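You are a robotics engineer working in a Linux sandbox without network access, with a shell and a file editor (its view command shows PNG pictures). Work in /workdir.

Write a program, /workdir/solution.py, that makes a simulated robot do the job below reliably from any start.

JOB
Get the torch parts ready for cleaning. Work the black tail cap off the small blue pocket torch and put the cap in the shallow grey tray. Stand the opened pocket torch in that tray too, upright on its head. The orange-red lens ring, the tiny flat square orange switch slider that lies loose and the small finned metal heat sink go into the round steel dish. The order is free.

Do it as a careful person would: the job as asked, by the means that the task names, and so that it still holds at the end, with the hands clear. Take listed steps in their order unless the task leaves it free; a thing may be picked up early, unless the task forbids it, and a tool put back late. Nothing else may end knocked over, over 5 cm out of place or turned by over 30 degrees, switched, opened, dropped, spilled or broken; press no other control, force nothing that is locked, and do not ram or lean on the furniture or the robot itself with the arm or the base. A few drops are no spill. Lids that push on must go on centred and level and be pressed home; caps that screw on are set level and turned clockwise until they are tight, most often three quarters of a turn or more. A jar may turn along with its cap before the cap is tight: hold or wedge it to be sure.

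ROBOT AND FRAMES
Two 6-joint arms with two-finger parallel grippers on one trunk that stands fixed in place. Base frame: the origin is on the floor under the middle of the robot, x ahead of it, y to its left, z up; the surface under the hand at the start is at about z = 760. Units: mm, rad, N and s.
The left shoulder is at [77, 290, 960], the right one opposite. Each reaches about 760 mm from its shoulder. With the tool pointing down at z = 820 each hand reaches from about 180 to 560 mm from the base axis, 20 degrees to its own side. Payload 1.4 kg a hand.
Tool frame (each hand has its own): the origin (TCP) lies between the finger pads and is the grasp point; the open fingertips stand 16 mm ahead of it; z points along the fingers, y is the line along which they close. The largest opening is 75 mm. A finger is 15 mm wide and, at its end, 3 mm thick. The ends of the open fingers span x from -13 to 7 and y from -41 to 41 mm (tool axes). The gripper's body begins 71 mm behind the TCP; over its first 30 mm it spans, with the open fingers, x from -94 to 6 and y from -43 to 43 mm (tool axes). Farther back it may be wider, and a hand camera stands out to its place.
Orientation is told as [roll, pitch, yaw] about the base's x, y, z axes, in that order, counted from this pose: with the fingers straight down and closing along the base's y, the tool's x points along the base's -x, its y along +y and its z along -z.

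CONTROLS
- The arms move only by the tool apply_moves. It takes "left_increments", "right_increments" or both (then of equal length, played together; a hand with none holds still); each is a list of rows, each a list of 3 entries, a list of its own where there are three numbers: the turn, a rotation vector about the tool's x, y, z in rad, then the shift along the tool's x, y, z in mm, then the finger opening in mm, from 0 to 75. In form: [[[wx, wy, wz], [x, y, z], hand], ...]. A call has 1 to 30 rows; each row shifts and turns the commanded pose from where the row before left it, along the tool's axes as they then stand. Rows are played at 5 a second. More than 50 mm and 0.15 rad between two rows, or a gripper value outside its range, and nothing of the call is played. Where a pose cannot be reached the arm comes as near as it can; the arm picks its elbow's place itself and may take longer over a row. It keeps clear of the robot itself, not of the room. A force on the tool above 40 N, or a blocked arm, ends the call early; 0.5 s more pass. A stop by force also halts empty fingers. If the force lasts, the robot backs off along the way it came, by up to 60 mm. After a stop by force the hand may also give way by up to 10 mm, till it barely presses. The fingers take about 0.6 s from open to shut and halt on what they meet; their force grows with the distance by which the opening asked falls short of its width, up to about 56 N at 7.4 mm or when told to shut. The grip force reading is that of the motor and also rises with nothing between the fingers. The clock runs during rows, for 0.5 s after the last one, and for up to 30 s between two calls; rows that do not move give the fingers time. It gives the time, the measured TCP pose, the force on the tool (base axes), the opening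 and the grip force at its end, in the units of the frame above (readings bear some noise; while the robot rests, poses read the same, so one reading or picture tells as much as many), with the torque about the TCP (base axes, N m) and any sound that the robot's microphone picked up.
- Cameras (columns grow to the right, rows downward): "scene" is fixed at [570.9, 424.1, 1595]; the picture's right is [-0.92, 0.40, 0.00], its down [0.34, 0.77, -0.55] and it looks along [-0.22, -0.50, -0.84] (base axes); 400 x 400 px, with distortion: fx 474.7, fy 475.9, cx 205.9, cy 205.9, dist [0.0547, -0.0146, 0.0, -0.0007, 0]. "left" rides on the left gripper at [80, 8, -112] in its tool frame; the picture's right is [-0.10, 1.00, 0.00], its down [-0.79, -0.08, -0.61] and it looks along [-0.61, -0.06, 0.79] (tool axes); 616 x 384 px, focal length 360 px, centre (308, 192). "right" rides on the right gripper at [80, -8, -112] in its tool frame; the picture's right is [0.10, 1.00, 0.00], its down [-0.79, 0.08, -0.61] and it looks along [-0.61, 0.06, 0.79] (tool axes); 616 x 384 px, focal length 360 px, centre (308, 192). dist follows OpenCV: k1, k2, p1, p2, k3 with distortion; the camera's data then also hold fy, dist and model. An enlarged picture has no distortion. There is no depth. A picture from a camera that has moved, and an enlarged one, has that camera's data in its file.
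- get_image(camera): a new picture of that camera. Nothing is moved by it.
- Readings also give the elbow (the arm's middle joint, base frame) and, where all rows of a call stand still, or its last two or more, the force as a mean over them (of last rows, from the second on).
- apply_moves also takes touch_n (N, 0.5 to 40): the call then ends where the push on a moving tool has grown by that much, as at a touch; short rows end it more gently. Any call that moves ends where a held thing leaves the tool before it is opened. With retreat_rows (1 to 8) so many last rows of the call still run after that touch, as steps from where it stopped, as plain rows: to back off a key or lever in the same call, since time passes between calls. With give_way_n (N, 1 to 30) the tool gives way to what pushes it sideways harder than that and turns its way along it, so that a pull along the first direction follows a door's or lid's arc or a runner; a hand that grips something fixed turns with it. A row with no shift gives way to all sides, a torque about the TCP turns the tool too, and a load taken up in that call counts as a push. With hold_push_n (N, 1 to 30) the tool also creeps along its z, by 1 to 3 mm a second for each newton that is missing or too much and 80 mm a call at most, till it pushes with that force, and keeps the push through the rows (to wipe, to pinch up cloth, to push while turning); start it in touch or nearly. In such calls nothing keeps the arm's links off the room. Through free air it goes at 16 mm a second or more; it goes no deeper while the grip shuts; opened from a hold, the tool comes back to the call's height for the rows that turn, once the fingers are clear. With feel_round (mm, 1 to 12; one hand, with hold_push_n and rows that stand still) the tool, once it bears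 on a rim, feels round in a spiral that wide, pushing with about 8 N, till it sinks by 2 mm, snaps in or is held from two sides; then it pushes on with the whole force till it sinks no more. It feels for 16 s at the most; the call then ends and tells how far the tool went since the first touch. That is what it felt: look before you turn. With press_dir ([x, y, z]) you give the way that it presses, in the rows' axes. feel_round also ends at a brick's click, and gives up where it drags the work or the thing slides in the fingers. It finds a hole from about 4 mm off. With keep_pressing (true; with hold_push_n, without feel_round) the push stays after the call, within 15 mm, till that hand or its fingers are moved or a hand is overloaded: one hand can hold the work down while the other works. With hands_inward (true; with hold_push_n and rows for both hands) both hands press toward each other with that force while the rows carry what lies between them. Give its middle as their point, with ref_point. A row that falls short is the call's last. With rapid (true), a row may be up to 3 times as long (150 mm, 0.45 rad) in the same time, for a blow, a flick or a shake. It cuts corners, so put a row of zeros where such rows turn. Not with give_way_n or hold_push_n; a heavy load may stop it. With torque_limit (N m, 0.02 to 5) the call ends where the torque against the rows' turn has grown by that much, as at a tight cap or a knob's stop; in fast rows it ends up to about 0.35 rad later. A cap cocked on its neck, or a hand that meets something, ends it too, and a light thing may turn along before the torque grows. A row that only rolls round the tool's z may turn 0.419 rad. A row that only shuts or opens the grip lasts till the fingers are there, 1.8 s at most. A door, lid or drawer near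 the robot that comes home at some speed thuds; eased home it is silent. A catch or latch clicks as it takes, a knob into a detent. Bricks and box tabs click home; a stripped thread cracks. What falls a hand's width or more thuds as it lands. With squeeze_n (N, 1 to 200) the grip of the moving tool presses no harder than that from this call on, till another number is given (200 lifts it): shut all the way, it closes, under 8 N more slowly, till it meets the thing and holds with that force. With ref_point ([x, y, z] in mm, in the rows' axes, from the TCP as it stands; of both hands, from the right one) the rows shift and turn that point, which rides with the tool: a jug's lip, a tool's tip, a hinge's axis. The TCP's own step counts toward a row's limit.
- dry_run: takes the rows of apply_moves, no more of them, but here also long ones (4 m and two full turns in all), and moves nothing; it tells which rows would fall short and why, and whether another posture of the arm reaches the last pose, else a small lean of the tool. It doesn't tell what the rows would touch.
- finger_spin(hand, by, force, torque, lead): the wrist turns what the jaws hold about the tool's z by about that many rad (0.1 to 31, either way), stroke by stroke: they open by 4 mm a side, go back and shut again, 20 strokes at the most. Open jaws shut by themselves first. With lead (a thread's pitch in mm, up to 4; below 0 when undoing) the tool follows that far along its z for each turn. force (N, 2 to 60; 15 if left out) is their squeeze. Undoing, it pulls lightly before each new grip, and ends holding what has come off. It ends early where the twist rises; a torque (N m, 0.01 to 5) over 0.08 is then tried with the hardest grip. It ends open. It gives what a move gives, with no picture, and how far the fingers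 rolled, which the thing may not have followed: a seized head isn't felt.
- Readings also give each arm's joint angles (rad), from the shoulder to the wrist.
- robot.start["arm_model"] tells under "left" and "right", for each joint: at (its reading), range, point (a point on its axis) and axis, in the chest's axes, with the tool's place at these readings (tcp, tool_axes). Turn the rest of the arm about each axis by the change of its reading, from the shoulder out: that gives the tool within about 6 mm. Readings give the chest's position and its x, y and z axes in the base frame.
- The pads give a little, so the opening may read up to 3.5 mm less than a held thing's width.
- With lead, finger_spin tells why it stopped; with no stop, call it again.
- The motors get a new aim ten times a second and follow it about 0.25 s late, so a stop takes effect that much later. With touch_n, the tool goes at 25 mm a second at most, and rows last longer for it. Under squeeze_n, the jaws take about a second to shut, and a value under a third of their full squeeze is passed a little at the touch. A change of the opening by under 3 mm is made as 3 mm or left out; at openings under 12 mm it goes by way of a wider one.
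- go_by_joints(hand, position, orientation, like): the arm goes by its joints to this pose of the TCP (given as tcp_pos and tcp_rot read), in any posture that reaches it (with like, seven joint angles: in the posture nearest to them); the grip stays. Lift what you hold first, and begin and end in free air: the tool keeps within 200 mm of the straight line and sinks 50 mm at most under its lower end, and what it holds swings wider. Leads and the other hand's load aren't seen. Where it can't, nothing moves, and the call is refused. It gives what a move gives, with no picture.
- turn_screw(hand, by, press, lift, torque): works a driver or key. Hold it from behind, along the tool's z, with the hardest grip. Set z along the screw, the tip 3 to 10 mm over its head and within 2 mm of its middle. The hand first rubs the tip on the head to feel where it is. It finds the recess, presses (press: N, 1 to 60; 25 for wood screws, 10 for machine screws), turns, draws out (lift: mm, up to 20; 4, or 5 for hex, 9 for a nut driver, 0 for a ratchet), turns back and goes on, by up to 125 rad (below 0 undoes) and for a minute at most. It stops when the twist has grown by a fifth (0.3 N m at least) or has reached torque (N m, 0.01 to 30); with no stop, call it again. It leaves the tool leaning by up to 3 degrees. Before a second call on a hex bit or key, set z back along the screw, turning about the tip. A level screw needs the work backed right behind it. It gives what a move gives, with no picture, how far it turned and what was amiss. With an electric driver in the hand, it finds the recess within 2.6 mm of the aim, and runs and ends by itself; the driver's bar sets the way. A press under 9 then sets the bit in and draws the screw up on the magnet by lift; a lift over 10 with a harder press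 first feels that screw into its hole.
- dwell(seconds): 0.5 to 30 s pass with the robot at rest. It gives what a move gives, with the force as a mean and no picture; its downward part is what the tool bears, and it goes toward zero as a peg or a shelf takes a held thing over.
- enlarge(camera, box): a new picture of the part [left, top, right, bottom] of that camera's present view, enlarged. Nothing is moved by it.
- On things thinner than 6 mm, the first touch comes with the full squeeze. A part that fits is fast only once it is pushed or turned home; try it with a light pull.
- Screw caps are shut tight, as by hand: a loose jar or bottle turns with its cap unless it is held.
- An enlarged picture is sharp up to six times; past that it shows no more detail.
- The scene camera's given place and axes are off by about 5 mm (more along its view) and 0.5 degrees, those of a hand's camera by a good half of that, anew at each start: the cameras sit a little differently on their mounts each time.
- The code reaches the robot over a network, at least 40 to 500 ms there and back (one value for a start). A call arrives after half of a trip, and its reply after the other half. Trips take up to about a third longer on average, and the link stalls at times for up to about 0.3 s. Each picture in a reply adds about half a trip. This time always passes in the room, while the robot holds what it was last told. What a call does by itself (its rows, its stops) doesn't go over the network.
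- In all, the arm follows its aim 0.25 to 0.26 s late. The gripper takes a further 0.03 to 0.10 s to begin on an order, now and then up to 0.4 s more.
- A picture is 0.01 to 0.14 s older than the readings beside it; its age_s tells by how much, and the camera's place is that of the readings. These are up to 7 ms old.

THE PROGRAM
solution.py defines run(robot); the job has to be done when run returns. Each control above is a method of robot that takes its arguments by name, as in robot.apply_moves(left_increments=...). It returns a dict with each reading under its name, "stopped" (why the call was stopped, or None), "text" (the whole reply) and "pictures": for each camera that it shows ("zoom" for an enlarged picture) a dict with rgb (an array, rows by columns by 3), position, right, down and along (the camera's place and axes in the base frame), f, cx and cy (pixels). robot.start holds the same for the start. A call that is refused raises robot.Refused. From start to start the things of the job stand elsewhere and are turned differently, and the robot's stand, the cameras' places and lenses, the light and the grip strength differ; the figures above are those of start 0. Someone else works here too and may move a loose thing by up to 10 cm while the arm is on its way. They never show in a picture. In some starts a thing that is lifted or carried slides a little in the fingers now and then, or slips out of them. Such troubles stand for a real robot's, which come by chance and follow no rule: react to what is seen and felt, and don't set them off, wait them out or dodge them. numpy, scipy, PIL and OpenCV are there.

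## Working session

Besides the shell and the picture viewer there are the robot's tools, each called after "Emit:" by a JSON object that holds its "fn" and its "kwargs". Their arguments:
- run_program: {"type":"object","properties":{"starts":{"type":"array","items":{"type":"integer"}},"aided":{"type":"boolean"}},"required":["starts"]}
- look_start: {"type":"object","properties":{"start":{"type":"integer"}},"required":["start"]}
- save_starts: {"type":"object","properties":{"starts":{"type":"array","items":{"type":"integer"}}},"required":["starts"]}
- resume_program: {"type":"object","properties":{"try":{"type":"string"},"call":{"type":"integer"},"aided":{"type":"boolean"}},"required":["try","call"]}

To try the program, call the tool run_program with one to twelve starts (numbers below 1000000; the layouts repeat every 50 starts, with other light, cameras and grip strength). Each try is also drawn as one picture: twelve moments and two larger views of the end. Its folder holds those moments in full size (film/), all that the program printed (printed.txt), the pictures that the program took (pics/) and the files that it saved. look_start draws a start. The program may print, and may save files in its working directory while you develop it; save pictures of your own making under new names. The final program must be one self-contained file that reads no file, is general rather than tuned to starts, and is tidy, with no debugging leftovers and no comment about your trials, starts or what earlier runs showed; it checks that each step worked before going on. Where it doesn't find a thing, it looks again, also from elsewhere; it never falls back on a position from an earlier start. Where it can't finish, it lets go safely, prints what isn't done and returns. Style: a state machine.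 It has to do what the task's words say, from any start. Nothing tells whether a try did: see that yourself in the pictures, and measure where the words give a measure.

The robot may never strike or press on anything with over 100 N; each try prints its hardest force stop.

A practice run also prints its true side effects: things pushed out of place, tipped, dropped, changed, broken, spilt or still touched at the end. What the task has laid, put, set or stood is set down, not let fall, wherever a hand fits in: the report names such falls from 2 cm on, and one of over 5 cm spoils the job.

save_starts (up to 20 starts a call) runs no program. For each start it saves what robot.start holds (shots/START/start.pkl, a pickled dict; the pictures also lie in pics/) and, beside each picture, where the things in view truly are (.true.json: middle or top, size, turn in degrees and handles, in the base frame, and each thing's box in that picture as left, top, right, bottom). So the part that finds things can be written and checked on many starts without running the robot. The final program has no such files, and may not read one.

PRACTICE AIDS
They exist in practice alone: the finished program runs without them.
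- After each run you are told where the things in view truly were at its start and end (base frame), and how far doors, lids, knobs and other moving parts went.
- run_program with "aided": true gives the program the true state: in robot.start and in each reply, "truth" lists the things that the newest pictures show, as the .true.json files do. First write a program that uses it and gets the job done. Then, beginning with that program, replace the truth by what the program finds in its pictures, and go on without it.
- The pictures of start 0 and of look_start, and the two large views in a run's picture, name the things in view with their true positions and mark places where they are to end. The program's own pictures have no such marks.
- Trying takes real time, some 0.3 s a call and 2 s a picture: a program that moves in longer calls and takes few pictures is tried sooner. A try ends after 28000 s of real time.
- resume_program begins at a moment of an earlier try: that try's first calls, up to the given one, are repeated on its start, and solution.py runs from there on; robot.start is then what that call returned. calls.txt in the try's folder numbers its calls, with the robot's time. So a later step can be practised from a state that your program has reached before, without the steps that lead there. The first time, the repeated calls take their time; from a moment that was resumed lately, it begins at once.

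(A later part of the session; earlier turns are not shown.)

View /tmp/a.png

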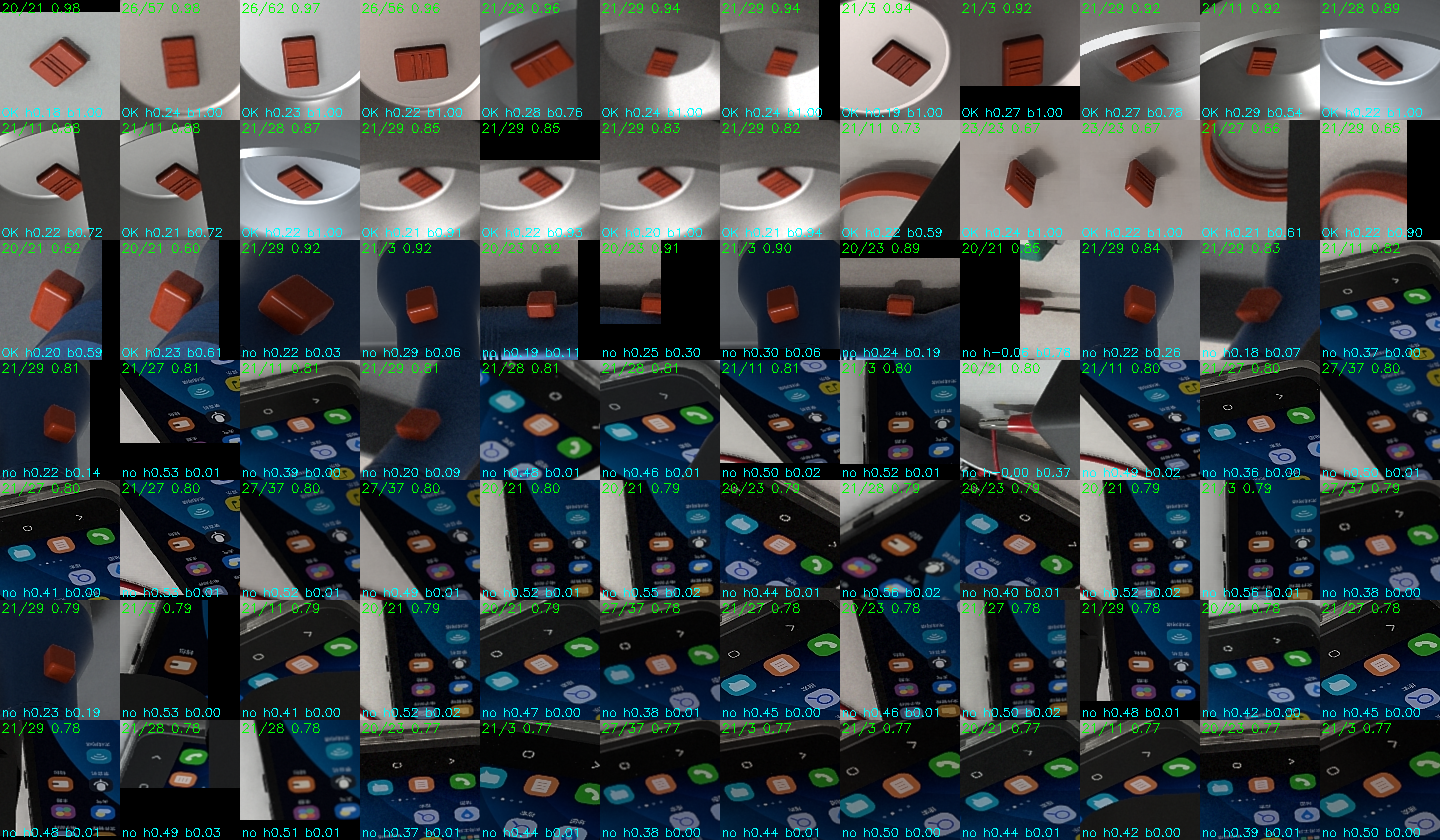

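Emit:
{"fn": "run_program", "kwargs": {"starts": [37,113,115,117,118,119,120,121,122,123,124,129]}}

```text
start 37: the program ran to its end; ended at 440 s after 291 calls; force stops 0; side effects: none; picture: runs/028_start37/film.png
truly, at the start (base frame, mm): pocket torch middle [341.0, -55.0, 798.0], turned 166.0 degrees; parts tray top [477.0, -221.0, 764.0], turned -66.0 degrees; lens ring middle [414.0, 116.0, 765.0], turned -86.0 degrees; steel dish middle [513.0, 225.0, 781.0], turned 7.0 degrees; switch cap middle [427.0, 214.0, 761.0], turned -165.0 degrees; used heat sink middle [370.0, 264.0, 766.0], turned -114.0 degrees; torch tail cap middle [341.0, -55.0, 844.0], turned 166.0 degrees; pocket torch switch middle [345.0, -40.0, 802.0], slid to -0.0 (shut 0.0, open 6.0); parts tray middle [477.0, -221.0, 772.0], turned -66.0 degrees; treble knob middle [649.0, 152.0, 771.0], turned to 50.0 degrees (shut -135.0, open 135.0); bass knob middle [654.0, 133.0, 771.0], turned to -0.0 degrees (shut -135.0, open 135.0); volume knob middle [658.0, 114.0, 771.0], turned to 70.0 degrees (shut 0.0, open 270.0)
truly, at the end (base frame, mm): pocket torch middle [504.0, -262.0, 802.0], turned 130.0 degrees; parts tray top [477.0, -221.0, 764.0], turned -65.0 degrees; lens ring middle [539.0, 128.0, 789.0], turned -91.0 degrees; steel dish middle [529.0, 131.0, 781.0], turned 9.0 degrees; switch cap middle [544.0, 125.0, 768.0], turned 155.0 degrees; used heat sink middle [534.0, 128.0, 776.0], turned -114.0 degrees; pocket torch switch middle [515.0, -252.0, 806.0], slid to -0.0 (shut 0.0, open 6.0); parts tray middle [477.0, -221.0, 772.0], turned -65.0 degrees; torch tail cap middle [461.0, -184.0, 772.0], turned 137.0 degrees; block battery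 middle [605.0, -479.0, 768.0], turned 82.0 degrees
truly, parts that move: pocket torch switch slides from 0 (shut) to 6 (open) mm: -0 at the start, -0 to -0 on the way, -0 at the end; treble knob turns from -135 (shut) to 135 (open) degrees: 50 at the start, 50 to 50 on the way, 50 at the end; bass knob turns from -135 (shut) to 135 (open) degrees: -0 at the start, -0 to -0 on the way, -0 at the end; volume knob turns from 0 (shut) to 270 (open) degrees: 70 at the start, 70 to 70 on the way, 70 at the end; red clip jaw turns from 0 (shut) to 14 (open) degrees: -0 at the start, -0 to -0 on the way, -0 at the end; small black clip jaw turns from 0 (shut) to 14 (open) degrees: -0 at the start, -0 to -0 on the way, -0 at the end
put: the steel dish is not where it was

start 113: the program ran to its end; ended at 357 s after 281 calls; force stops 0; side effects: none; picture: runs/028_start113/film.png
truly, at the start (base frame, mm): pocket torch middle [394.0, -151.0, 798.0], turned 174.0 degrees; parts tray top [454.0, -400.0, 764.0], turned -13.0 degrees; lens ring middle [358.0, -4.0, 765.0], turned -33.0 degrees; steel dish middle [474.0, 21.0, 781.0], turned 156.0 degrees; switch cap middle [350.0, 202.0, 761.0], turned -15.0 degrees; used heat sink middle [467.0, 155.0, 766.0], turned 149.0 degrees; torch tail cap middle [394.0, -151.0, 844.0], turned 174.0 degrees; pocket torch switch middle [396.0, -136.0, 802.0], slid to -0.0 (shut 0.0, open 6.0); parts tray middle [454.0, -400.0, 772.0], turned -13.0 degrees
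truly, at the end (base frame, mm): pocket torch middle [416.0, -387.0, 802.0], turned 133.0 degrees; parts tray top [454.0, -400.0, 764.0], turned -13.0 degrees; lens ring middle [477.0, 18.0, 789.0], turned 7.0 degrees; steel dish middle [475.0, 20.0, 781.0], turned 156.0 degrees; switch cap middle [482.0, 13.0, 768.0], turned -31.0 degrees; used heat sink middle [471.0, 17.0, 776.0], turned 150.0 degrees; pocket torch switch middle [427.0, -377.0, 806.0], slid to -0.0 (shut 0.0, open 6.0); parts tray middle [454.0, -400.0, 772.0], turned -13.0 degrees; torch tail cap middle [505.0, -405.0, 772.0], turned 134.0 degrees; stylus middle [620.0, -401.0, 764.0], turned 75.0 degrees
truly, parts that move: pocket torch switch slides from 0 (shut) to 6 (open) mm: -0 at the start, -0 to -0 on the way, -0 at the end; volume knob turns from 0 (shut) to 270 (open) degrees: 70 at the start, 70 to 70 on the way, 70 at the end; bass knob turns from -135 (shut) to 135 (open) degrees: -0 at the start, -0 to -0 on the way, -0 at the end; treble knob turns from -135 (shut) to 135 (open) degrees: 50 at the start, 50 to 50 on the way, 50 at the end; red clip jaw turns from 0 (shut) to 14 (open) degrees: -0 at the start, -0 to -0 on the way, -0 at the end; phone power button slides from 0 (shut) to 0 (open) mm: -0 at the start, -0 to -0 on the way, -0 at the end
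take: the switch slider is not where it was

start 115: the program ran to its end; ended at 455 s after 345 calls; force stops 0; side effects: none; picture: runs/028_start115/film.png
truly, at the start (base frame, mm): pocket torch middle [616.0, -211.0, 798.0], turned 151.0 degrees; parts tray top [468.0, -264.0, 764.0], turned -5.0 degrees; lens ring middle [386.0, -39.0, 765.0], turned -36.0 degrees; steel dish middle [613.0, 122.0, 781.0], turned -179.0 degrees; switch cap middle [453.0, 54.0, 761.0], turned -120.0 degrees; used heat sink middle [561.0, 268.0, 766.0], turned 7.0 degrees; parts tray middle [468.0, -264.0, 772.0], turned -5.0 degrees; torch tail cap middle [616.0, -211.0, 844.0], turned 151.0 degrees; pocket torch switch middle [623.0, -198.0, 802.0], slid to -0.0 (shut 0.0, open 6.0)
truly, at the end (base frame, mm): pocket torch middle [436.0, -252.0, 802.0], turned 147.0 degrees; parts tray top [468.0, -258.0, 764.0], turned -4.0 degrees; lens ring middle [623.0, 128.0, 785.0], turned -8.0 degrees; steel dish middle [614.0, 124.0, 781.0], turned 180.0 degrees; switch cap middle [620.0, 127.0, 784.0], turned -105.0 degrees; used heat sink middle [614.0, 125.0, 773.0], turned -13.0 degrees; parts tray middle [468.0, -258.0, 772.0], turned -4.0 degrees; torch tail cap middle [523.0, -255.0, 772.0], turned 149.0 degrees; sponge middle [520.0, 600.0, 776.0]
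truly, parts that move: pocket torch switch slides from 0 (shut) to 6 (open) mm: -0 at the start, -0 to -0 on the way, -0 at the end; red clip jaw turns from 0 (shut) to 14 (open) degrees: -0 at the start, -0 to -0 on the way, -0 at the end; torch slide switch slides from 0 (shut) to 4 (open) mm: 0 at the start, 0 to 0 on the way, 0 at the end; volume knob turns from 0 (shut) to 270 (open) degrees: 70 at the start, 70 to 70 on the way, 70 at the end; bass knob turns from -135 (shut) to 135 (open) degrees: -0 at the start, -0 to -0 on the way, -0 at the end; treble knob turns from -135 (shut) to 135 (open) degrees: 50 at the start, 50 to 50 on the way, 50 at the end; cell tester sliding contact slides from 0 (shut) to 12 (open) mm: 0 at the start, 0 to 0 on the way, 0 at the end
take: the switch slider is not where it was
take: the left fingers shut to 0.7 mm instead of 14

start 117: the program ran to its end; ended at 333 s after 274 calls; force stops 0; side effects: none; picture: runs/028_start117/film.png
truly, at the start (base frame, mm): pocket torch middle [474.0, -90.0, 798.0], turned 106.0 degrees; parts tray top [503.0, -250.0, 764.0], turned -176.0 degrees; lens ring middle [535.0, 9.0, 765.0], turned 93.0 degrees; steel dish middle [608.0, 173.0, 781.0], turned 41.0 degrees; switch cap middle [551.0, 70.0, 761.0], turned 135.0 degrees; used heat sink middle [606.0, 314.0, 766.0], turned 86.0 degrees; torch tail cap middle [474.0, -90.0, 844.0], turned 106.0 degrees; pocket torch switch middle [489.0, -86.0, 802.0], slid to -0.0 (shut 0.0, open 6.0); parts tray middle [503.0, -250.0, 772.0], turned -176.0 degrees
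truly, at the end (base frame, mm): pocket torch middle [563.0, -246.0, 802.0], turned 85.0 degrees; parts tray top [503.0, -252.0, 764.0], turned -175.0 degrees; lens ring middle [624.0, 169.0, 789.0], turned 107.0 degrees; steel dish middle [610.0, 172.0, 781.0], turned 41.0 degrees; switch cap middle [626.0, 164.0, 768.0], turned 172.0 degrees; used heat sink middle [613.0, 171.0, 775.0], turned 77.0 degrees; torch tail cap middle [475.0, -258.0, 772.0], turned 88.0 degrees; parts tray middle [503.0, -252.0, 772.0], turned -175.0 degrees; pocket torch switch middle [578.0, -247.0, 806.0], slid to -0.0 (shut 0.0, open 6.0)
truly, parts that move: pocket torch switch slides from 0 (shut) to 6 (open) mm: -0 at the start, -0 to -0 on the way, -0 at the end; volume knob turns from 0 (shut) to 270 (open) degrees: 70 at the start, 70 to 70 on the way, 70 at the end; bass knob turns from -135 (shut) to 135 (open) degrees: -0 at the start, -0 to -0 on the way, -0 at the end; treble knob turns from -135 (shut) to 135 (open) degrees: 50 at the start, 50 to 50 on the way, 50 at the end; red clip jaw turns from 0 (shut) to 14 (open) degrees: -0 at the start, -0 to -0 on the way, -0 at the end; cell tester sliding contact slides from 0 (shut) to 12 (open) mm: 0 at the start, 0 to 0 on the way, 0 at the end

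start 118: the program ran to its end; ended at 398 s after 274 calls; force stops 0; side effects: none; picture: runs/028_start118/film.png
truly, at the start (base frame, mm): pocket torch middle [571.0, -127.0, 798.0], turned -87.0 degrees; parts tray top [394.0, -312.0, 764.0], turned 65.0 degrees; lens ring middle [402.0, 88.0, 765.0], turned 0.0 degrees; steel dish middle [546.0, 167.0, 781.0], turned 65.0 degrees; switch cap middle [418.0, -16.0, 761.0], turned -19.0 degrees; used heat sink middle [480.0, 294.0, 766.0], turned 130.0 degrees; parts tray middle [394.0, -312.0, 772.0], turned 65.0 degrees; torch tail cap middle [571.0, -127.0, 844.0], turned -87.0 degrees; pocket torch switch middle [556.0, -128.0, 802.0], slid to -0.0 (shut 0.0, open 6.0); treble knob middle [649.0, 102.0, 771.0], turned to 50.0 degrees (shut -135.0, open 135.0); stylus middle [620.0, -351.0, 764.0], turned 75.0 degrees; bass knob middle [654.0, 83.0, 771.0], turned to -0.0 degrees (shut -135.0, open 135.0)
truly, at the end (base frame, mm): pocket torch middle [407.0, -265.0, 802.0], turned -102.0 degrees; parts tray top [394.0, -312.0, 764.0], turned 65.0 degrees; lens ring middle [555.0, 168.0, 788.0], turned 11.0 degrees; steel dish middle [546.0, 167.0, 781.0], turned 65.0 degrees; switch cap middle [555.0, 164.0, 768.0], turned -17.0 degrees; used heat sink middle [552.0, 163.0, 776.0], turned 163.0 degrees; torch tail cap middle [368.0, -349.0, 772.0], turned -114.0 degrees; pocket torch switch middle [392.0, -262.0, 806.0], slid to -0.0 (shut 0.0, open 6.0); parts tray middle [394.0, -312.0, 772.0], turned 65.0 degrees; sponge middle [470.0, 650.0, 776.0]
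truly, parts that move: pocket torch switch slides from 0 (shut) to 6 (open) mm: -0 at the start, -0 to -0 on the way, -0 at the end; treble knob turns from -135 (shut) to 135 (open) degrees: 50 at the start, 50 to 50 on the way, 50 at the end; bass knob turns from -135 (shut) to 135 (open) degrees: -0 at the start, -0 to -0 on the way, -0 at the end; red clip jaw turns from 0 (shut) to 14 (open) degrees: -0 at the start, -0 to -0 on the way, -0 at the end; volume knob turns from 0 (shut) to 270 (open) degrees: 70 at the start, 70 to 70 on the way, 70 at the end; cell tester sliding contact slides from 0 (shut) to 12 (open) mm: 0 at the start, 0 to 0 on the way, 0 at the end

start 119: the program ran to its end; ended at 639 s after 405 calls; force stops 0; side effects: none; picture: runs/028_start119/film.png
truly, at the start (base frame, mm): pocket torch middle [572.0, -144.0, 798.0], turned -20.0 degrees; parts tray top [528.0, -351.0, 764.0], turned 141.0 degrees; lens ring middle [475.0, -144.0, 765.0], turned -95.0 degrees; steel dish middle [636.0, 12.0, 781.0], turned 30.0 degrees; switch cap middle [578.0, 179.0, 761.0], turned -35.0 degrees; used heat sink middle [653.0, 171.0, 766.0], turned 136.0 degrees; torch tail cap middle [572.0, -144.0, 844.0], turned -20.0 degrees; pocket torch switch middle [567.0, -158.0, 802.0], slid to -0.0 (shut 0.0, open 6.0); parts tray middle [528.0, -351.0, 772.0], turned 141.0 degrees
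truly, at the end (base frame, mm): pocket torch middle [572.0, -372.0, 802.0], turned -46.0 degrees; parts tray top [528.0, -351.0, 764.0], turned 141.0 degrees; lens ring middle [622.0, 29.0, 784.0], turned -78.0 degrees; steel dish middle [615.0, 28.0, 781.0], turned 34.0 degrees; switch cap middle [624.0, 28.0, 768.0], turned 10.0 degrees; used heat sink middle [605.0, 25.0, 773.0], turned -172.0 degrees; torch tail cap middle [487.0, -323.0, 772.0], turned -38.0 degrees; parts tray middle [528.0, -351.0, 772.0], turned 141.0 degrees
truly, parts that move: pocket torch switch slides from 0 (shut) to 6 (open) mm: -0 at the start, -0 to -0 on the way, -0 at the end; volume knob turns from 0 (shut) to 270 (open) degrees: 70 at the start, 70 to 70 on the way, 70 at the end; bass knob turns from -135 (shut) to 135 (open) degrees: -0 at the start, -0 to -0 on the way, -0 at the end; red clip jaw turns from 0 (shut) to 14 (open) degrees: -0 at the start, -0 to -0 on the way, -0 at the end; treble knob turns from -135 (shut) to 135 (open) degrees: 50 at the start, 50 to 50 on the way, 50 at the end; small black clip jaw turns from 0 (shut) to 14 (open) degrees: -0 at the start, -0 to -0 on the way, -0 at the end
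take: the left fingers shut to 0.0 mm instead of 20
put: the heat sink is not to be seen in the dish

start 120: the program ran to its end; ended at 374 s after 255 calls; force stops 0; side effects: pocket torch tipped; picture: runs/028_start120/film.png
truly, at the start (base frame, mm): pocket torch middle [615.0, -43.0, 798.0], turned 155.0 degrees; parts tray top [546.0, -179.0, 764.0], turned 175.0 degrees; lens ring middle [404.0, -19.0, 765.0], turned -95.0 degrees; steel dish middle [592.0, 94.0, 781.0], turned 102.0 degrees; switch cap middle [386.0, 136.0, 761.0], turned 166.0 degrees; used heat sink middle [376.0, 291.0, 766.0], turned -80.0 degrees; torch tail cap middle [615.0, -43.0, 844.0], turned 155.0 degrees; pocket torch switch middle [621.0, -29.0, 802.0], slid to -0.0 (shut 0.0, open 6.0); parts tray middle [546.0, -179.0, 772.0], turned 175.0 degrees; treble knob middle [699.0, 102.0, 771.0], turned to 50.0 degrees (shut -135.0, open 135.0); bass knob middle [704.0, 83.0, 771.0], turned to -0.0 degrees (shut -135.0, open 135.0)
truly, at the end (base frame, mm): pocket torch middle [665.0, 33.0, 776.0], turned -17.0 degrees; parts tray top [546.0, -179.0, 764.0], turned 175.0 degrees; lens ring middle [595.0, 88.0, 786.0], turned -100.0 degrees; steel dish middle [596.0, 92.0, 781.0], turned 104.0 degrees; switch cap middle [612.0, 83.0, 768.0], turned 151.0 degrees; used heat sink middle [601.0, 80.0, 776.0], turned -113.0 degrees; sponge middle [520.0, 650.0, 776.0]; parts tray middle [546.0, -179.0, 772.0], turned 175.0 degrees
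truly, parts that move: pocket torch switch slides from 0 (shut) to 6 (open) mm: -0 at the start, -0 to -0 on the way, 0 at the end; treble knob turns from -135 (shut) to 135 (open) degrees: 50 at the start, 50 to 50 on the way, 50 at the end; bass knob turns from -135 (shut) to 135 (open) degrees: -0 at the start, -0 to -0 on the way, 0 at the end; volume knob turns from 0 (shut) to 270 (open) degrees: 70 at the start, 70 to 70 on the way, 70 at the end; red clip jaw turns from 0 (shut) to 14 (open) degrees: -0 at the start, -0 to -0 on the way, -0 at the end
hand_over: the right arm was stopped: stopped in row 5 (right hand): the held thing left the tool; the commanded pose is now the measured one
take: the pocket torch is out of reach
take: the pocket torch is out of reach
take: the pocket torch is out of reach
take: the pocket torch is out of reach
take: the pocket torch is out of reach
not done: the pocket torch is not opened, and it and its cap are not in the tray

start 121: the program ran to its end; ended at 421 s after 265 calls; force stops 0; side effects: none; picture: runs/028_start121/film.png
truly, at the start (base frame, mm): pocket torch middle [438.0, -107.0, 798.0], turned 75.0 degrees; parts tray top [521.0, -314.0, 764.0], turned 102.0 degrees; lens ring middle [466.0, -24.0, 765.0], turned -164.0 degrees; steel dish middle [572.0, 237.0, 781.0], turned 96.0 degrees; switch cap middle [409.0, 97.0, 761.0], turned 120.0 degrees; used heat sink middle [412.0, 324.0, 766.0], turned -94.0 degrees; torch tail cap middle [438.0, -107.0, 844.0], turned 75.0 degrees; pocket torch switch middle [453.0, -111.0, 802.0], slid to -0.0 (shut 0.0, open 6.0); parts tray middle [521.0, -314.0, 772.0], turned 102.0 degrees
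truly, at the end (base frame, mm): pocket torch middle [528.0, -371.0, 802.0], turned 40.0 degrees; parts tray top [522.0, -317.0, 764.0], turned 102.0 degrees; lens ring middle [580.0, 239.0, 784.0], turned -133.0 degrees; steel dish middle [574.0, 237.0, 781.0], turned 97.0 degrees; switch cap middle [582.0, 236.0, 768.0], turned 174.0 degrees; used heat sink middle [565.0, 239.0, 773.0], turned -96.0 degrees; torch tail cap middle [505.0, -277.0, 772.0], turned 57.0 degrees; parts tray middle [522.0, -317.0, 772.0], turned 102.0 degrees
truly, parts that move: pocket torch switch slides from 0 (shut) to 6 (open) mm: -0 at the start, -0 to -0 on the way, -0 at the end; volume knob turns from 0 (shut) to 270 (open) degrees: 70 at the start, 70 to 70 on the way, 70 at the end; bass knob turns from -135 (shut) to 135 (open) degrees: -0 at the start, -0 to -0 on the way, -0 at the end; red clip jaw turns from 0 (shut) to 14 (open) degrees: -0 at the start, -0 to -0 on the way, -0 at the end; treble knob turns from -135 (shut) to 135 (open) degrees: 50 at the start, 50 to 50 on the way, 50 at the end; cell tester sliding contact slides from 0 (shut) to 12 (open) mm: 0 at the start, 0 to 0 on the way, 0 at the end

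start 122: the program ran to its end; ended at 527 s after 337 calls; force stops 0; side effects: none; picture: runs/028_start122/film.png
truly, at the start (base frame, mm): pocket torch middle [530.0, 67.0, 798.0], turned -43.0 degrees; parts tray top [515.0, -285.0, 764.0], turned -92.0 degrees; lens ring middle [481.0, -38.0, 765.0], turned -111.0 degrees; steel dish middle [631.0, 55.0, 781.0], turned -112.0 degrees; switch cap middle [532.0, 252.0, 761.0], turned 162.0 degrees; used heat sink middle [424.0, 189.0, 766.0], turned -5.0 degrees; torch tail cap middle [530.0, 67.0, 844.0], turned -43.0 degrees; pocket torch switch middle [520.0, 56.0, 802.0], slid to -0.0 (shut 0.0, open 6.0); parts tray middle [515.0, -285.0, 772.0], turned -92.0 degrees
truly, at the end (base frame, mm): pocket torch middle [521.0, -240.0, 802.0], turned -72.0 degrees; parts tray top [515.0, -285.0, 764.0], turned -92.0 degrees; lens ring middle [630.0, 47.0, 784.0], turned -99.0 degrees; steel dish middle [637.0, 47.0, 781.0], turned -117.0 degrees; switch cap middle [655.0, 39.0, 768.0], turned 153.0 degrees; used heat sink middle [647.0, 39.0, 777.0], turned -40.0 degrees; pocket torch switch middle [506.0, -245.0, 806.0], slid to -0.0 (shut 0.0, open 6.0); torch tail cap middle [516.0, -325.0, 772.0], turned -81.0 degrees; parts tray middle [515.0, -285.0, 772.0], turned -92.0 degrees
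truly, parts that move: pocket torch switch slides from 0 (shut) to 6 (open) mm: -0 at the start, -0 to -0 on the way, -0 at the end; bass knob turns from -135 (shut) to 135 (open) degrees: -0 at the start, -0 to -0 on the way, -0 at the end; treble knob turns from -135 (shut) to 135 (open) degrees: 50 at the start, 50 to 50 on the way, 50 at the end; volume knob turns from 0 (shut) to 270 (open) degrees: 70 at the start, 70 to 70 on the way, 70 at the end; red clip jaw turns from 0 (shut) to 14 (open) degrees: -0 at the start, -0 to -0 on the way, -0 at the end; cell tester sliding contact slides from 0 (shut) to 12 (open) mm: 0 at the start, 0 to 0 on the way, 0 at the end; small black clip jaw turns from 0 (shut) to 14 (open) degrees: -0 at the start, -0 to -0 on the way, -0 at the end

start 123: the program ran to its end; ended at 396 s after 258 calls; force stops 0; side effects: none; picture: runs/028_start123/film.png
truly, at the start (base frame, mm): pocket torch middle [561.0, -52.0, 798.0], turned -82.0 degrees; parts tray top [435.0, -293.0, 764.0], turned 79.0 degrees; lens ring middle [416.0, -33.0, 765.0], turned -79.0 degrees; steel dish middle [568.0, 95.0, 781.0], turned -16.0 degrees; switch cap middle [391.0, 153.0, 761.0], turned -39.0 degrees; used heat sink middle [470.0, 233.0, 766.0], turned 168.0 degrees; parts tray middle [435.0, -293.0, 772.0], turned 79.0 degrees; torch tail cap middle [561.0, -52.0, 844.0], turned -82.0 degrees; pocket torch switch middle [546.0, -54.0, 802.0], slid to -0.0 (shut 0.0, open 6.0)
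truly, at the end (base frame, mm): pocket torch middle [440.0, -245.0, 802.0], turned -102.0 degrees; parts tray top [435.0, -293.0, 764.0], turned 79.0 degrees; lens ring middle [578.0, 89.0, 789.0], turned -53.0 degrees; steel dish middle [570.0, 94.0, 781.0], turned -15.0 degrees; switch cap middle [582.0, 84.0, 768.0], turned -20.0 degrees; used heat sink middle [574.0, 89.0, 776.0], turned 160.0 degrees; torch tail cap middle [428.0, -333.0, 772.0], turned -111.0 degrees; pocket torch switch middle [425.0, -242.0, 806.0], slid to -0.0 (shut 0.0, open 6.0); parts tray middle [435.0, -293.0, 772.0], turned 79.0 degrees
truly, parts that move: pocket torch switch slides from 0 (shut) to 6 (open) mm: -0 at the start, -0 to -0 on the way, -0 at the end; volume knob turns from 0 (shut) to 270 (open) degrees: 70 at the start, 70 to 70 on the way, 70 at the end; bass knob turns from -135 (shut) to 135 (open) degrees: -0 at the start, -0 to -0 on the way, -0 at the end; treble knob turns from -135 (shut) to 135 (open) degrees: 50 at the start, 50 to 50 on the way, 50 at the end; small black clip jaw turns from 0 (shut) to 14 (open) degrees: -0 at the start, -0 to -0 on the way, -0 at the end; red clip jaw turns from 0 (shut) to 14 (open) degrees: -0 at the start, -0 to -0 on the way, -0 at the end; cell tester sliding contact slides from 0 (shut) to 12 (open) mm: 0 at the start, 0 to 0 on the way, 0 at the end

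start 124: the program ran to its end; ended at 370 s after 260 calls; force stops 0; side effects: none; picture: runs/028_start124/film.png
truly, at the start (base frame, mm): pocket torch middle [425.0, -109.0, 798.0], turned -17.0 degrees; parts tray top [470.0, -322.0, 764.0], turned 48.0 degrees; lens ring middle [412.0, 6.0, 765.0], turned -179.0 degrees; steel dish middle [585.0, -18.0, 781.0], turned -45.0 degrees; switch cap middle [589.0, 162.0, 761.0], turned 65.0 degrees; used heat sink middle [505.0, 240.0, 766.0], turned -95.0 degrees; torch tail cap middle [425.0, -109.0, 844.0], turned -17.0 degrees; pocket torch switch middle [421.0, -124.0, 802.0], slid to -0.0 (shut 0.0, open 6.0); parts tray middle [470.0, -322.0, 772.0], turned 48.0 degrees; stylus middle [670.0, -351.0, 764.0], turned 75.0 degrees
truly, at the end (base frame, mm): pocket torch middle [501.0, -285.0, 802.0], turned -43.0 degrees; parts tray top [469.0, -326.0, 764.0], turned 48.0 degrees; lens ring middle [598.0, -25.0, 785.0], turned -178.0 degrees; steel dish middle [590.0, -21.0, 781.0], turned -45.0 degrees; switch cap middle [581.0, -22.0, 768.0], turned 73.0 degrees; used heat sink middle [600.0, -28.0, 773.0], turned -116.0 degrees; torch tail cap middle [450.0, -363.0, 772.0], turned -51.0 degrees; pocket torch switch middle [490.0, -296.0, 806.0], slid to -0.0 (shut 0.0, open 6.0); parts tray middle [469.0, -326.0, 772.0], turned 48.0 degrees
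truly, parts that move: pocket torch switch slides from 0 (shut) to 6 (open) mm: -0 at the start, -0 to -0 on the way, -0 at the end; volume knob turns from 0 (shut) to 270 (open) degrees: 70 at the start, 70 to 70 on the way, 70 at the end; bass knob turns from -135 (shut) to 135 (open) degrees: -0 at the start, -0 to -0 on the way, -0 at the end; treble knob turns from -135 (shut) to 135 (open) degrees: 50 at the start, 50 to 50 on the way, 50 at the end; red clip jaw turns from 0 (shut) to 14 (open) degrees: -0 at the start, -0 to -0 on the way, -0 at the end; small black clip jaw turns from 0 (shut) to 14 (open) degrees: -0 at the start, -0 to -0 on the way, -0 at the end

start 129: the program ran to its end; ended at 488 s after 291 calls; force stops 0; side effects: none; picture: runs/028_start129/film.png
truly, at the start (base frame, mm): pocket torch middle [564.0, -58.0, 798.0], turned -88.0 degrees; parts tray top [488.0, -260.0, 764.0], turned 145.0 degrees; lens ring middle [448.0, -96.0, 765.0], turned 5.0 degrees; steel dish middle [622.0, 77.0, 781.0], turned 56.0 degrees; switch cap middle [383.0, 190.0, 761.0], turned 38.0 degrees; used heat sink middle [629.0, 227.0, 766.0], turned 99.0 degrees; parts tray middle [488.0, -260.0, 772.0], turned 145.0 degrees; torch tail cap middle [564.0, -58.0, 844.0], turned -88.0 degrees; pocket torch switch middle [549.0, -59.0, 802.0], slid to -0.0 (shut 0.0, open 6.0)
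truly, at the end (base frame, mm): pocket torch middle [532.0, -280.0, 802.0], turned -108.0 degrees; parts tray top [487.0, -257.0, 764.0], turned 145.0 degrees; lens ring middle [641.0, 83.0, 785.0], turned 36.0 degrees; steel dish middle [629.0, 83.0, 781.0], turned 65.0 degrees; switch cap middle [648.0, 79.0, 768.0], turned -14.0 degrees; used heat sink middle [631.0, 86.0, 773.0], turned 75.0 degrees; torch tail cap middle [466.0, -233.0, 772.0], turned -105.0 degrees; parts tray middle [487.0, -257.0, 772.0], turned 145.0 degrees
truly, parts that move: pocket torch switch slides from 0 (shut) to 6 (open) mm: -0 at the start, -0 to -0 on the way, -0 at the end; volume knob turns from 0 (shut) to 270 (open) degrees: 70 at the start, 70 to 70 on the way, 70 at the end; bass knob turns from -135 (shut) to 135 (open) degrees: -0 at the start, -0 to -0 on the way, -0 at the end; treble knob turns from -135 (shut) to 135 (open) degrees: 50 at the start, 50 to 50 on the way, 50 at the end; red clip jaw turns from 0 (shut) to 14 (open) degrees: -0 at the start, -0 to -0 on the way, -0 at the end; cell tester sliding contact slides from 0 (shut) to 12 (open) mm: 0 at the start, 0 to 0 on the way, 0 at the end; phone power button slides from 0 (shut) to 0 (open) mm: -0 at the start, -0 to -0 on the way, -0 at the end
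take: the switch slider is not where it was
```

View /workdir/runs/028_start120/film.png

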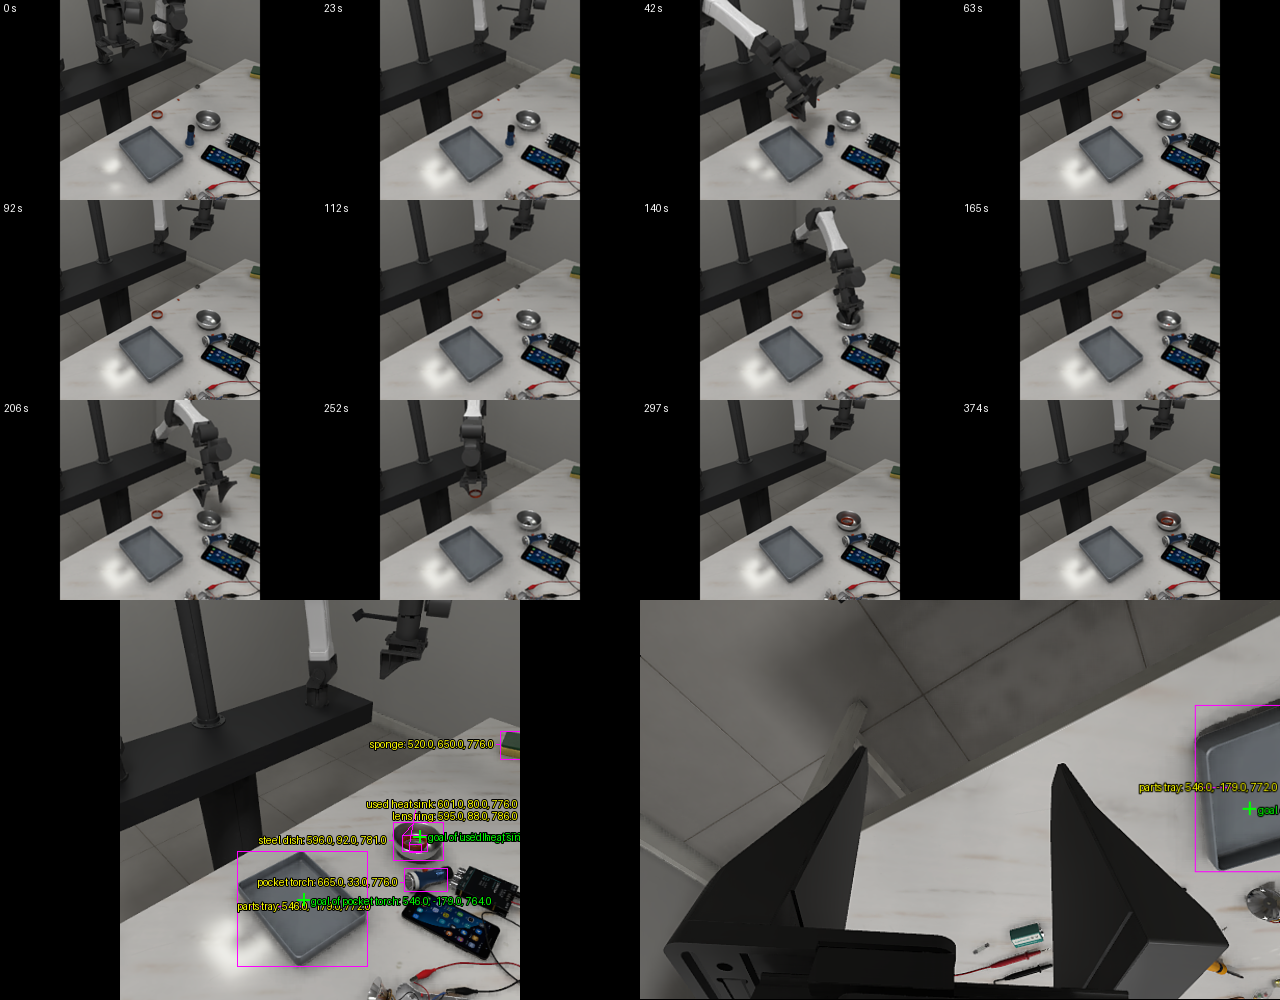

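```bash
cd /workdir; cp solution.py dev/v028.py; cat dev/p4_plan.py; head -n 32 runs/028_start120/calls.txt | tr '\n' ';'
```

```text
# ---------------------------------------------------------------- choosing how the hand comes in

def filled(corners):
    """Points spread through the hull of these corners."""
    return np.vstack([np.linspace(a, b, 9) for i, a in enumerate(corners) for b in corners[:i]])


FINGER_POINTS = filled(Hand.FINGER)
BODY_POINTS = np.vstack([filled(np.array([[x, y, -71.0] for x in (-94, 6) for y in (-60, 60)])),
                         filled(np.array([[x, y, z] for x in (60, 96) for y in (-22, 22) for z in (-130.0, -96.0)]))])
TOE = np.array([Fingertips.CORNER, 0.0, Fingertips.END])

# Heights on the torch's axis, and the tool's points that are brought there.
HEAD_GRIP, CAP_GRIP, TWIST_GRIP, BARREL_GRIP = 9.0, 82.0, 79.0, 69.0
HEAD_PAD, TAIL_PAD, TWIST_PAD = np.array([-4.0, 0, 4]), np.array([-3.0, 0, 5]), np.array([-1.0, 0, 16])

# How a resting thing is taken: the tool's azimuth counted from the thing's own, the width that the fingers meet,
# the point of the thing's floor where they meet it, and by how much they turn it as they shut.
Grip = namedtuple("Grip", "twist width anchor skew", defaults=(np.zeros(3), 0.0))


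class Way:
    """A way for a hand to meet a spot: the tool's azimuth and lean, and the tool's point that comes to the spot."""

    def __init__(self, hand, spot, azimuth, lean, point, opening, cost, grip=None):
        self.hand, self.spot, self.azimuth, self.lean, self.point = hand, spot, azimuth, lean, point
        self.opening, self.cost, self.grip = opening, cost, grip

    def pose(self):
        R = tool_axes(self.azimuth, self.lean)
        return self.spot - R @ self.point, R

    def is_like(self, other):
        return (self.hand is other.hand and flat_distance(self.spot, other.spot) < 35
                and abs(wrapped(self.azimuth - other.azimuth)) < deg(20))

    def within_reach(self, spare):
        p, R = self.pose()
        return self.hand.reaches(p, R, spare) and self.hand.reaches(drawn_back(p, R), R)

    def clearance(self, obstacles):
        """The least gap to other things. A load comes straight down, an empty hand along its fingers."""
        p, R = self.pose()
        finger = FINGER_POINTS + [0, self.opening / 2, 0]
        points = np.vstack([finger, finger * [1, -1, 1], BODY_POINTS])
        if self.hand.load and not self.grip:
            points = np.vstack([points, self.hand.held.place(self.hand.load.hull)])
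        else:
            points = np.vstack([points - UP * back for back in (0, 12, 25, 45, 70)])
        lowest = (p + BODY_POINTS @ R.T)[:, 2].min() - TABLE
        return min([lowest] + [shape.gaps(fit.local(p + points @ R.T)).min() for shape, fit in obstacles])

    def catches(self, obstacles):
        """Whether the fingers would take another thing along as they shut."""
        p, R = self.pose()
        tips = np.array([[5, y, 14] for y in np.arange(-self.opening / 2, self.opening / 2, 2.0)])
        return any(shape.gaps(fit.local(p + tips @ R.T)).min() < 0.5 for shape, fit in obstacles)


def best_way(ways, obstacles):
    """The cheapest way, with a price on coming near other things or the end of the arm's reach. None if none goes."""
    best, best_cost = None, np.inf
    for way in sorted(ways, key=lambda w: w.cost):
        if way.cost >= best_cost:
            break
        cost = way.cost + 0.3 * max(16 - way.clearance(obstacles), 0) ** 2
        if way.grip and way.catches(obstacles):
            cost += 400
        for spare, price in ((12, 80), (28, 18), (45, 0)):
            if cost + price < best_cost and way.within_reach(spare):
                best, best_cost = way, cost + price
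    return best


def tail_grip_point(height, lean):
    """Where the torch's foot lies in the frame of a tool that holds it at this height with this lean."""
    return TAIL_PAD + height * np.array([np.sin(lean), 0, np.cos(lean)])


def toe_point(lean):
    """Where a low thing's foot lies in the frame of a tool whose fingertips stand on the table beside it."""
    return TOE + 5 * np.cos(2 * lean) * np.array([-np.cos(lean), 0, np.sin(lean)])


def ways_to_tail(hand, torch, fit, cost):
    """Ways to take the standing torch by its upper end."""
    height = CAP_GRIP if torch.capped else BARREL_GRIP
    return [Way(hand, fit.p, hand.azimuth(fit.p) + deg(side), deg(lean), tail_grip_point(height, deg(lean)),
                Hand.OPEN, cost + abs(lean - 28) + abs(side) / 3, Grip(0.0, 24.5, UP * height))
            for lean in range(20, 46, 5) for side in range(-45, 46, 15)]


def ways_to_pinch(hand, fit, grips, leans, best_lean, cost):
    """Ways to take a low thing with the fingertips on the table."""
    ways = []
    for grip in grips:
        spot = fit.place(grip.anchor)
        ahead = hand.azimuth(spot)
        side = wrapped(fit.yaw + grip.twist - ahead)
        for lean, room in product(leans, (25, 15) if abs(side) < deg(112) else ()):
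            opening = min(grip.width + room + 40 * abs(grip.skew), Hand.OPEN)
            price = abs(lean - best_lean) + 8 * abs(side) + 40 * abs(grip.skew) + grip.width - room / 2
            ways.append(Way(hand, spot, ahead + side, deg(lean), toe_point(deg(lean)), opening, cost + price, grip))
    return ways


def ways_to_take(hands, form, fit):
    """Ways to take a resting thing. The first of the hands is the one that should have it."""
    leans, ways = range(10, 51, 5), []
    for hand, cost in zip(hands, (0, 100)):
        if isinstance(form, Torch):
            ways += ways_to_tail(hand, form, fit, cost)
        elif isinstance(form.thing, Torch):
            head, barrel = form.posture.place(np.outer([HEAD_GRIP, form.thing.top - 19], UP)) * [1, 1, 0]
            across = [Grip(deg(end - skew), 25.5, barrel, deg(skew)) for end in (0, 180) for skew in range(-45, 46, 15)]
            ways += ways_to_pinch(hand, fit, across, leans, 28, 130 + cost / 5)
            if hand.side == "left":
                ways += ways_to_pinch(hand, fit, [Grip(0.0, 35.0, head)], (0, 5, 10, 15), 0, 0)
        else:
            twists = deg(np.arange(0, 360, 15 if form.round else 90))
            grips = [Grip(twist, np.ptp(form.hull @ level(twist + np.pi / 2))) for twist in twists]
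            ways += ways_to_pinch(hand, fit, grips, leans, 14, cost)
    return ways


def ways_to_put(hand, spots, leans, best_lean, room, sides=(-30, 0, 30)):
    """Ways to set the load down at these spots, which are given with their costs. Angles are in degrees."""
    points = {lean: hand.resting_point(tool_axes(0, deg(lean))) for lean in leans}
    return [Way(hand, spot, hand.azimuth(spot) + deg(side), deg(lean), points[lean],
                min(hand.load_width + room, Hand.OPEN), cost + abs(lean - best_lean) + abs(side) / 3)
            for (spot, cost), lean, side in product(spots, leans, sides)]


def viewing_pose(hand, place, azimuth, ahead):
    """A pose, as upright as the arm allows, that aims the fingers so many mm short of a place on the table."""
    for lean in deg(np.arange(5, 51, 5)):
        R = tool_axes(azimuth, lean)
        p = drawn_back(place - R @ [-ahead, 0, 0], R, CRUISE + 20)
        if hand.reaches(p, R, 35):
            return p, R
    raise Trouble(f"out of the {hand.side} arm's reach")


1 0.1 s enlarge;2 0.5 s enlarge;3 4.5 s apply_moves;4 8.5 s apply_moves;5 8.7 s get_image;6 8.9 s enlarge;7 9.2 s enlarge;8 9.5 s enlarge;9 9.8 s enlarge;10 10.1 s enlarge;11 10.3 s enlarge;12 17.0 s enlarge;13 20.3 s enlarge;14 23.4 s enlarge;15 26.6 s enlarge;16 29.8 s enlarge;17 33.0 s enlarge;18 36.3 s enlarge;19 42.0 s apply_moves;20 42.2 s enlarge;21 44.5 s apply_moves;22 44.8 s enlarge;23 46.3 s apply_moves;24 46.5 s enlarge;25 47.7 s apply_moves;26 47.9 s enlarge;27 49.5 s apply_moves;28 51.1 s apply_moves;29 52.2 s apply_moves;30 54.3 s apply_moves;31 55.5 s apply_moves;32 57.3 s apply_moves;
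```

```bash
cd /workdir/dev; cat t_relay.py; cat b.sh; cat e30.py; sed -n 1,200p dbg.py
```

```text
from rp import *
import json,time,multiprocessing as mp
def layout(s):
    T={}
    for c in ('scene','left','right'):
        j=json.load(open(f'/workdir/shots/{s}/pics/000_{c}.true.json'))
        for t in (j if isinstance(j,list) else next(v for v in j.values() if isinstance(v,list))):
            if 'centre' in t: T.setdefault(t['name'],t)
    return T
def one(seed):
    rng=np.random.default_rng(seed); s=seed%30
    class R: start=pickle.load(open(f'/workdir/shots/{s}/start.pkl','rb')); Refused=KeyError
    j=Job(R); T=layout(s); j.edge=rng.choice([320,360,410])
    for th in (TRAY,DISH,RING,HEAT_SINK,SLIDER):
        t=T.get(TN[th])
        if t is None: return None
        yaw=[v for k,v in t.items() if 'turn' in k or 'yaw' in k][0]
        j.seen[th]=th,Fit([*t['centre'][:2],TABLE],turn(UP*deg(yaw)))
    j.torch=j.thing=th=[CAPPED_TORCH,OPEN_TORCH][seed%2]; form=FORMS[th][1]
    c0=T['pocket torch']['centre']
    while True:
        fit=Fit([max(c0[0]+rng.normal()*50,j.edge+30),c0[1]+rng.normal()*60,TABLE],turn(UP*rng.uniform(-np.pi,np.pi)))
        pts=fit.place(form.hull)
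        if all(sh.gaps(f.local(pts)).min()>1 and not(isinstance(sh,Vessel) and sh.holds(f.local(pts)).max()>0) for sh,f in j.others()): break
    hist=[];t0=time.process_time()
    for k in range(5):
        way=j.pick_way(ways_to_take(j.hands[::-1],form,fit),j.others())
        if way is None: return seed,hist+['none'],0
        hist.append((way.hand.side[0],round(way.grip.width),round(way.clearance(j.others())),'C' if way.catches(j.others()) else ''))
        if way.grip.width>30: break
        p,R_=way.pose(); h=j.hand=way.hand
        Rr=turn(-UP*way.grip.skew)@fit.R; f2=Fit(fit.place(way.grip.anchor)-Rr@way.grip.anchor,Rr).carrying(form.posture)
        h.load,h.held,h.load_width,h.load_lean=th,Fit(R_.T@(f2.p-p),R_.T@f2.R),24,way.lean
        nx=j.next_with_load().__name__
        if nx!='lay_aside': hist.append(nx);break
        w=j.way_aside()
        if w is None: return seed,hist+['noroom'],0
        t=Fit(*w.pose()).carrying(h.held); h.load=None
        fit=Fit([*t.place(th.middle)[:2],TABLE],turn(UP*heading(t.axis))); hist.append(tuple(np.int32(fit.p[:2]).tolist()))
    return seed,hist,time.process_time()-t0
if __name__=='__main__':
    with mp.Pool(2) as P: R=[r for r in P.map(one,range(120)) if r]
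    print(len(R),sorted(Counter((len(r[1])+1)//2 for r in R).items()),'cpu',max(r[2] for r in R))
    print('first gap',np.percentile([r[1][0][2] for r in R if r[1][0]!='none'],[0,5,10,25,50]),'catch',sum(r[1][0][3]=='C' for r in R))
    for r in R:
        if len(r[1])>3 or isinstance(r[1][-1],str): print(r[0],*r[1])
cd /workdir/dev; cat p[0-5]_*.py dbg.py $1 > ../solution.py; python3 -m py_compile ../solution.py

# ======== DEV ONLY: let go of a load in mid-carry to test the recoveries
PLANS={438:[(CAPPED_TORCH,'right',1,.9)],            #21
       530:[(OPEN_TORCH,'right',1,.5)],          #22
       561:[(CAPPED_TORCH,'right',1,.7)],         #23
       425:[(CAPPED_TORCH,'right',2,.6)],            #24
       547:[(OPEN_TORCH,'right',2,.9)],     #25
       456:[(CAPPED_TORCH,'right',2,.9)]}        #26
_hrun=Hand.run;COUNT=Counter();JOB=[]
_init=Job.__init__
def init(self,robot):
    _init(self,robot);JOB.append(self)
    x=[t for t in robot.start['truth'] if t['name']=='pocket torch'][0]['centre'][0]
    self.plan=min(PLANS.items(),key=lambda kv:abs(kv[0]-x))[1]
Job.__init__=init
def hrun(self,poses,pause=0,**o):
    j=JOB[0];other=j.other(self)
    if self.load and len(poses)>=3 and other.load is not self.load and not (self.load is CAP and j.torch.capped):
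        COUNT[self.load,self.side]+=1
        for load,side,n,share in j.plan:
            if load is self.load and side in (None,self.side) and COUNT[load,self.side]==n:
                _hrun(self,poses[:max(int(len(poses)*share),1)])
                self.grip(min(self.opening+14,75));self.grip(0.0)
                raise Trouble(f'TEST DROP {NAMES[load]} at {self.p.round()}')
    return _hrun(self,poses,pause,**o)
Hand.run=hrun


# ======== DEV ONLY
import pickle,os,sys
np.set_printoptions(precision=1,suppress=True,linewidth=200)
LOG=[];_call=Rig.call;OUT=open('trace.txt','w');_print=print
def note(*a): _print(len(LOG),*a,file=OUT,flush=True)
def print(*a):
    note('>>',*a)
    if not str(a[0]).startswith(('gain','miss')): _print(' '.join(map(str,a))[:90])
def call(self,control,**k):
    r=_call(self,control,**k);LOG.append((control,k,{a:b for a,b in r.items() if a!='pictures'}))
    if 'left_tcp_pos' in r:
        extra=[l for l in r['text'].split('\n') if not l.startswith(('left','right','chest','clock'))]
        for h in ('left','right'):
            if h+'_increments' in k: note('   ',h[0],len(k[h+'_increments']),np.array(r[h+'_tcp_pos']),'F',r[h+'_force'],'op',r[h+'_opening'],r[h+'_grasp_force'],r['clock'],'push' if 'hold_push_n' in k else '',extra or '')
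    return r
Rig.call=call
def draw(view,items,g=.7):
    im=(255*np.clip(view.rgb[:,:,::-1]/230,0,1)**g).astype(np.uint8).copy()
    e=cv2.morphologyEx(np.uint8(view.usable),cv2.MORPH_GRADIENT,np.ones((2,2),np.uint8))>0; im[e]=(0,120,0)
    for shape,fit in items:
        if fit is None: continue
        for ch,P,T,O in shape.outline(fit.local(view.eye)):
            for u in view.project(fit.place(P)):
                cv2.circle(im,tuple(np.int32(np.clip(u,-5000,5000)*8).tolist()),5,{'blue':(0,255,255),'dark':(255,0,255)}.get(ch,(0,255,0)),-1,shift=3)
    return im
os.makedirs('dbg',exist_ok=True);DEPTH=[0]
def spy(fn):
    def w(view,shape,guess,*a,**k):
        DEPTH[0]+=1
        try: f=fn(view,shape,guess,*a,**k)
        finally: DEPTH[0]-=1
        if DEPTH[0]==0:
            fi=FORMS[shape.thing].index(shape);n=NAMES[shape.thing].split()[-1]+(str(fi) if fi else '');base=f'dbg/{len(LOG):03d}_{n}'
            note(' see',n,None if f is None else (f.p,'d',f.p-guess.p,np.degrees(f.axis)[:2],round(np.degrees(f.yaw)),round(float(f.support),2)))
            cv2.imwrite(base+'.jpg',draw(view,[(shape,f)]))
            if view.rgb.shape[1]<=616 or f is None or isinstance(shape.thing,Torch):
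                pickle.dump((np.uint8(np.clip(view.rgb,0,255)),view.eye,view.axes,view.f,view.centre,view.usable,(NAMES[shape.thing],fi),(guess.p,guess.R),a,k,fn.__name__,f and (f.p,f.R)),open(base+'.pkl','wb'))
        return f
    return w
locate,find_coloured=spy(locate),spy(find_coloured)
_best=best_way
def best_way(ways,obs):
    w=_best(ways,obs)
    if w: note(' way',w.hand.side,w.spot,'az',round(np.degrees(w.azimuth)),round(np.degrees(w.azimuth-w.hand.azimuth(w.spot))),'lean',round(np.degrees(w.lean)),'op %.0f'%w.opening,'gap %.0f'%w.clearance(obs),w.grip and (round(w.grip.width),round(np.degrees(w.grip.skew))))
    return w
_hc,_sd=cap_darkness,shows_in_dish
def cap_darkness(view,pose):
    r=_hc(view,pose);note(' capdark %.2f'%r);return r
def shows_in_dish(view,part,dish):
    r=_sd(view,part,dish);note(' indish',NAMES[part],r);base=f'dbg/{len(LOG):03d}_indish';cv2.imwrite(base+'.jpg',draw(view,[(DISH,dish)]))
    pickle.dump((np.uint8(np.clip(view.rgb,0,255)),view.eye,view.axes,view.f,view.centre,view.usable,(NAMES[part],0),(dish.p,dish.R),(),{},'indish',None),open(base+'.pkl','wb'));return r
def wrap(name):
    fn=getattr(Job,name)
    def w(self):
        note('==',name,NAMES[self.thing][4:]);return fn(self)
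    w.__name__=name;setattr(Job,name,w)
for n in 'prepare survey search take hand_over face_cap twist_cap pull_cap take_barrel put lay_aside recover finish'.split(): wrap(n)
_run=run
def run(robot):
    try: _run(robot)
    finally: pickle.dump(LOG,open('log.pkl','wb'))
```

Emit:
{"fn": "save_starts", "kwargs": {"starts": [120]}}

```text
shots/120: start.pkl, pics/000_scene.true.json, pics/000_right.true.json, pics/000_left.true.json
```

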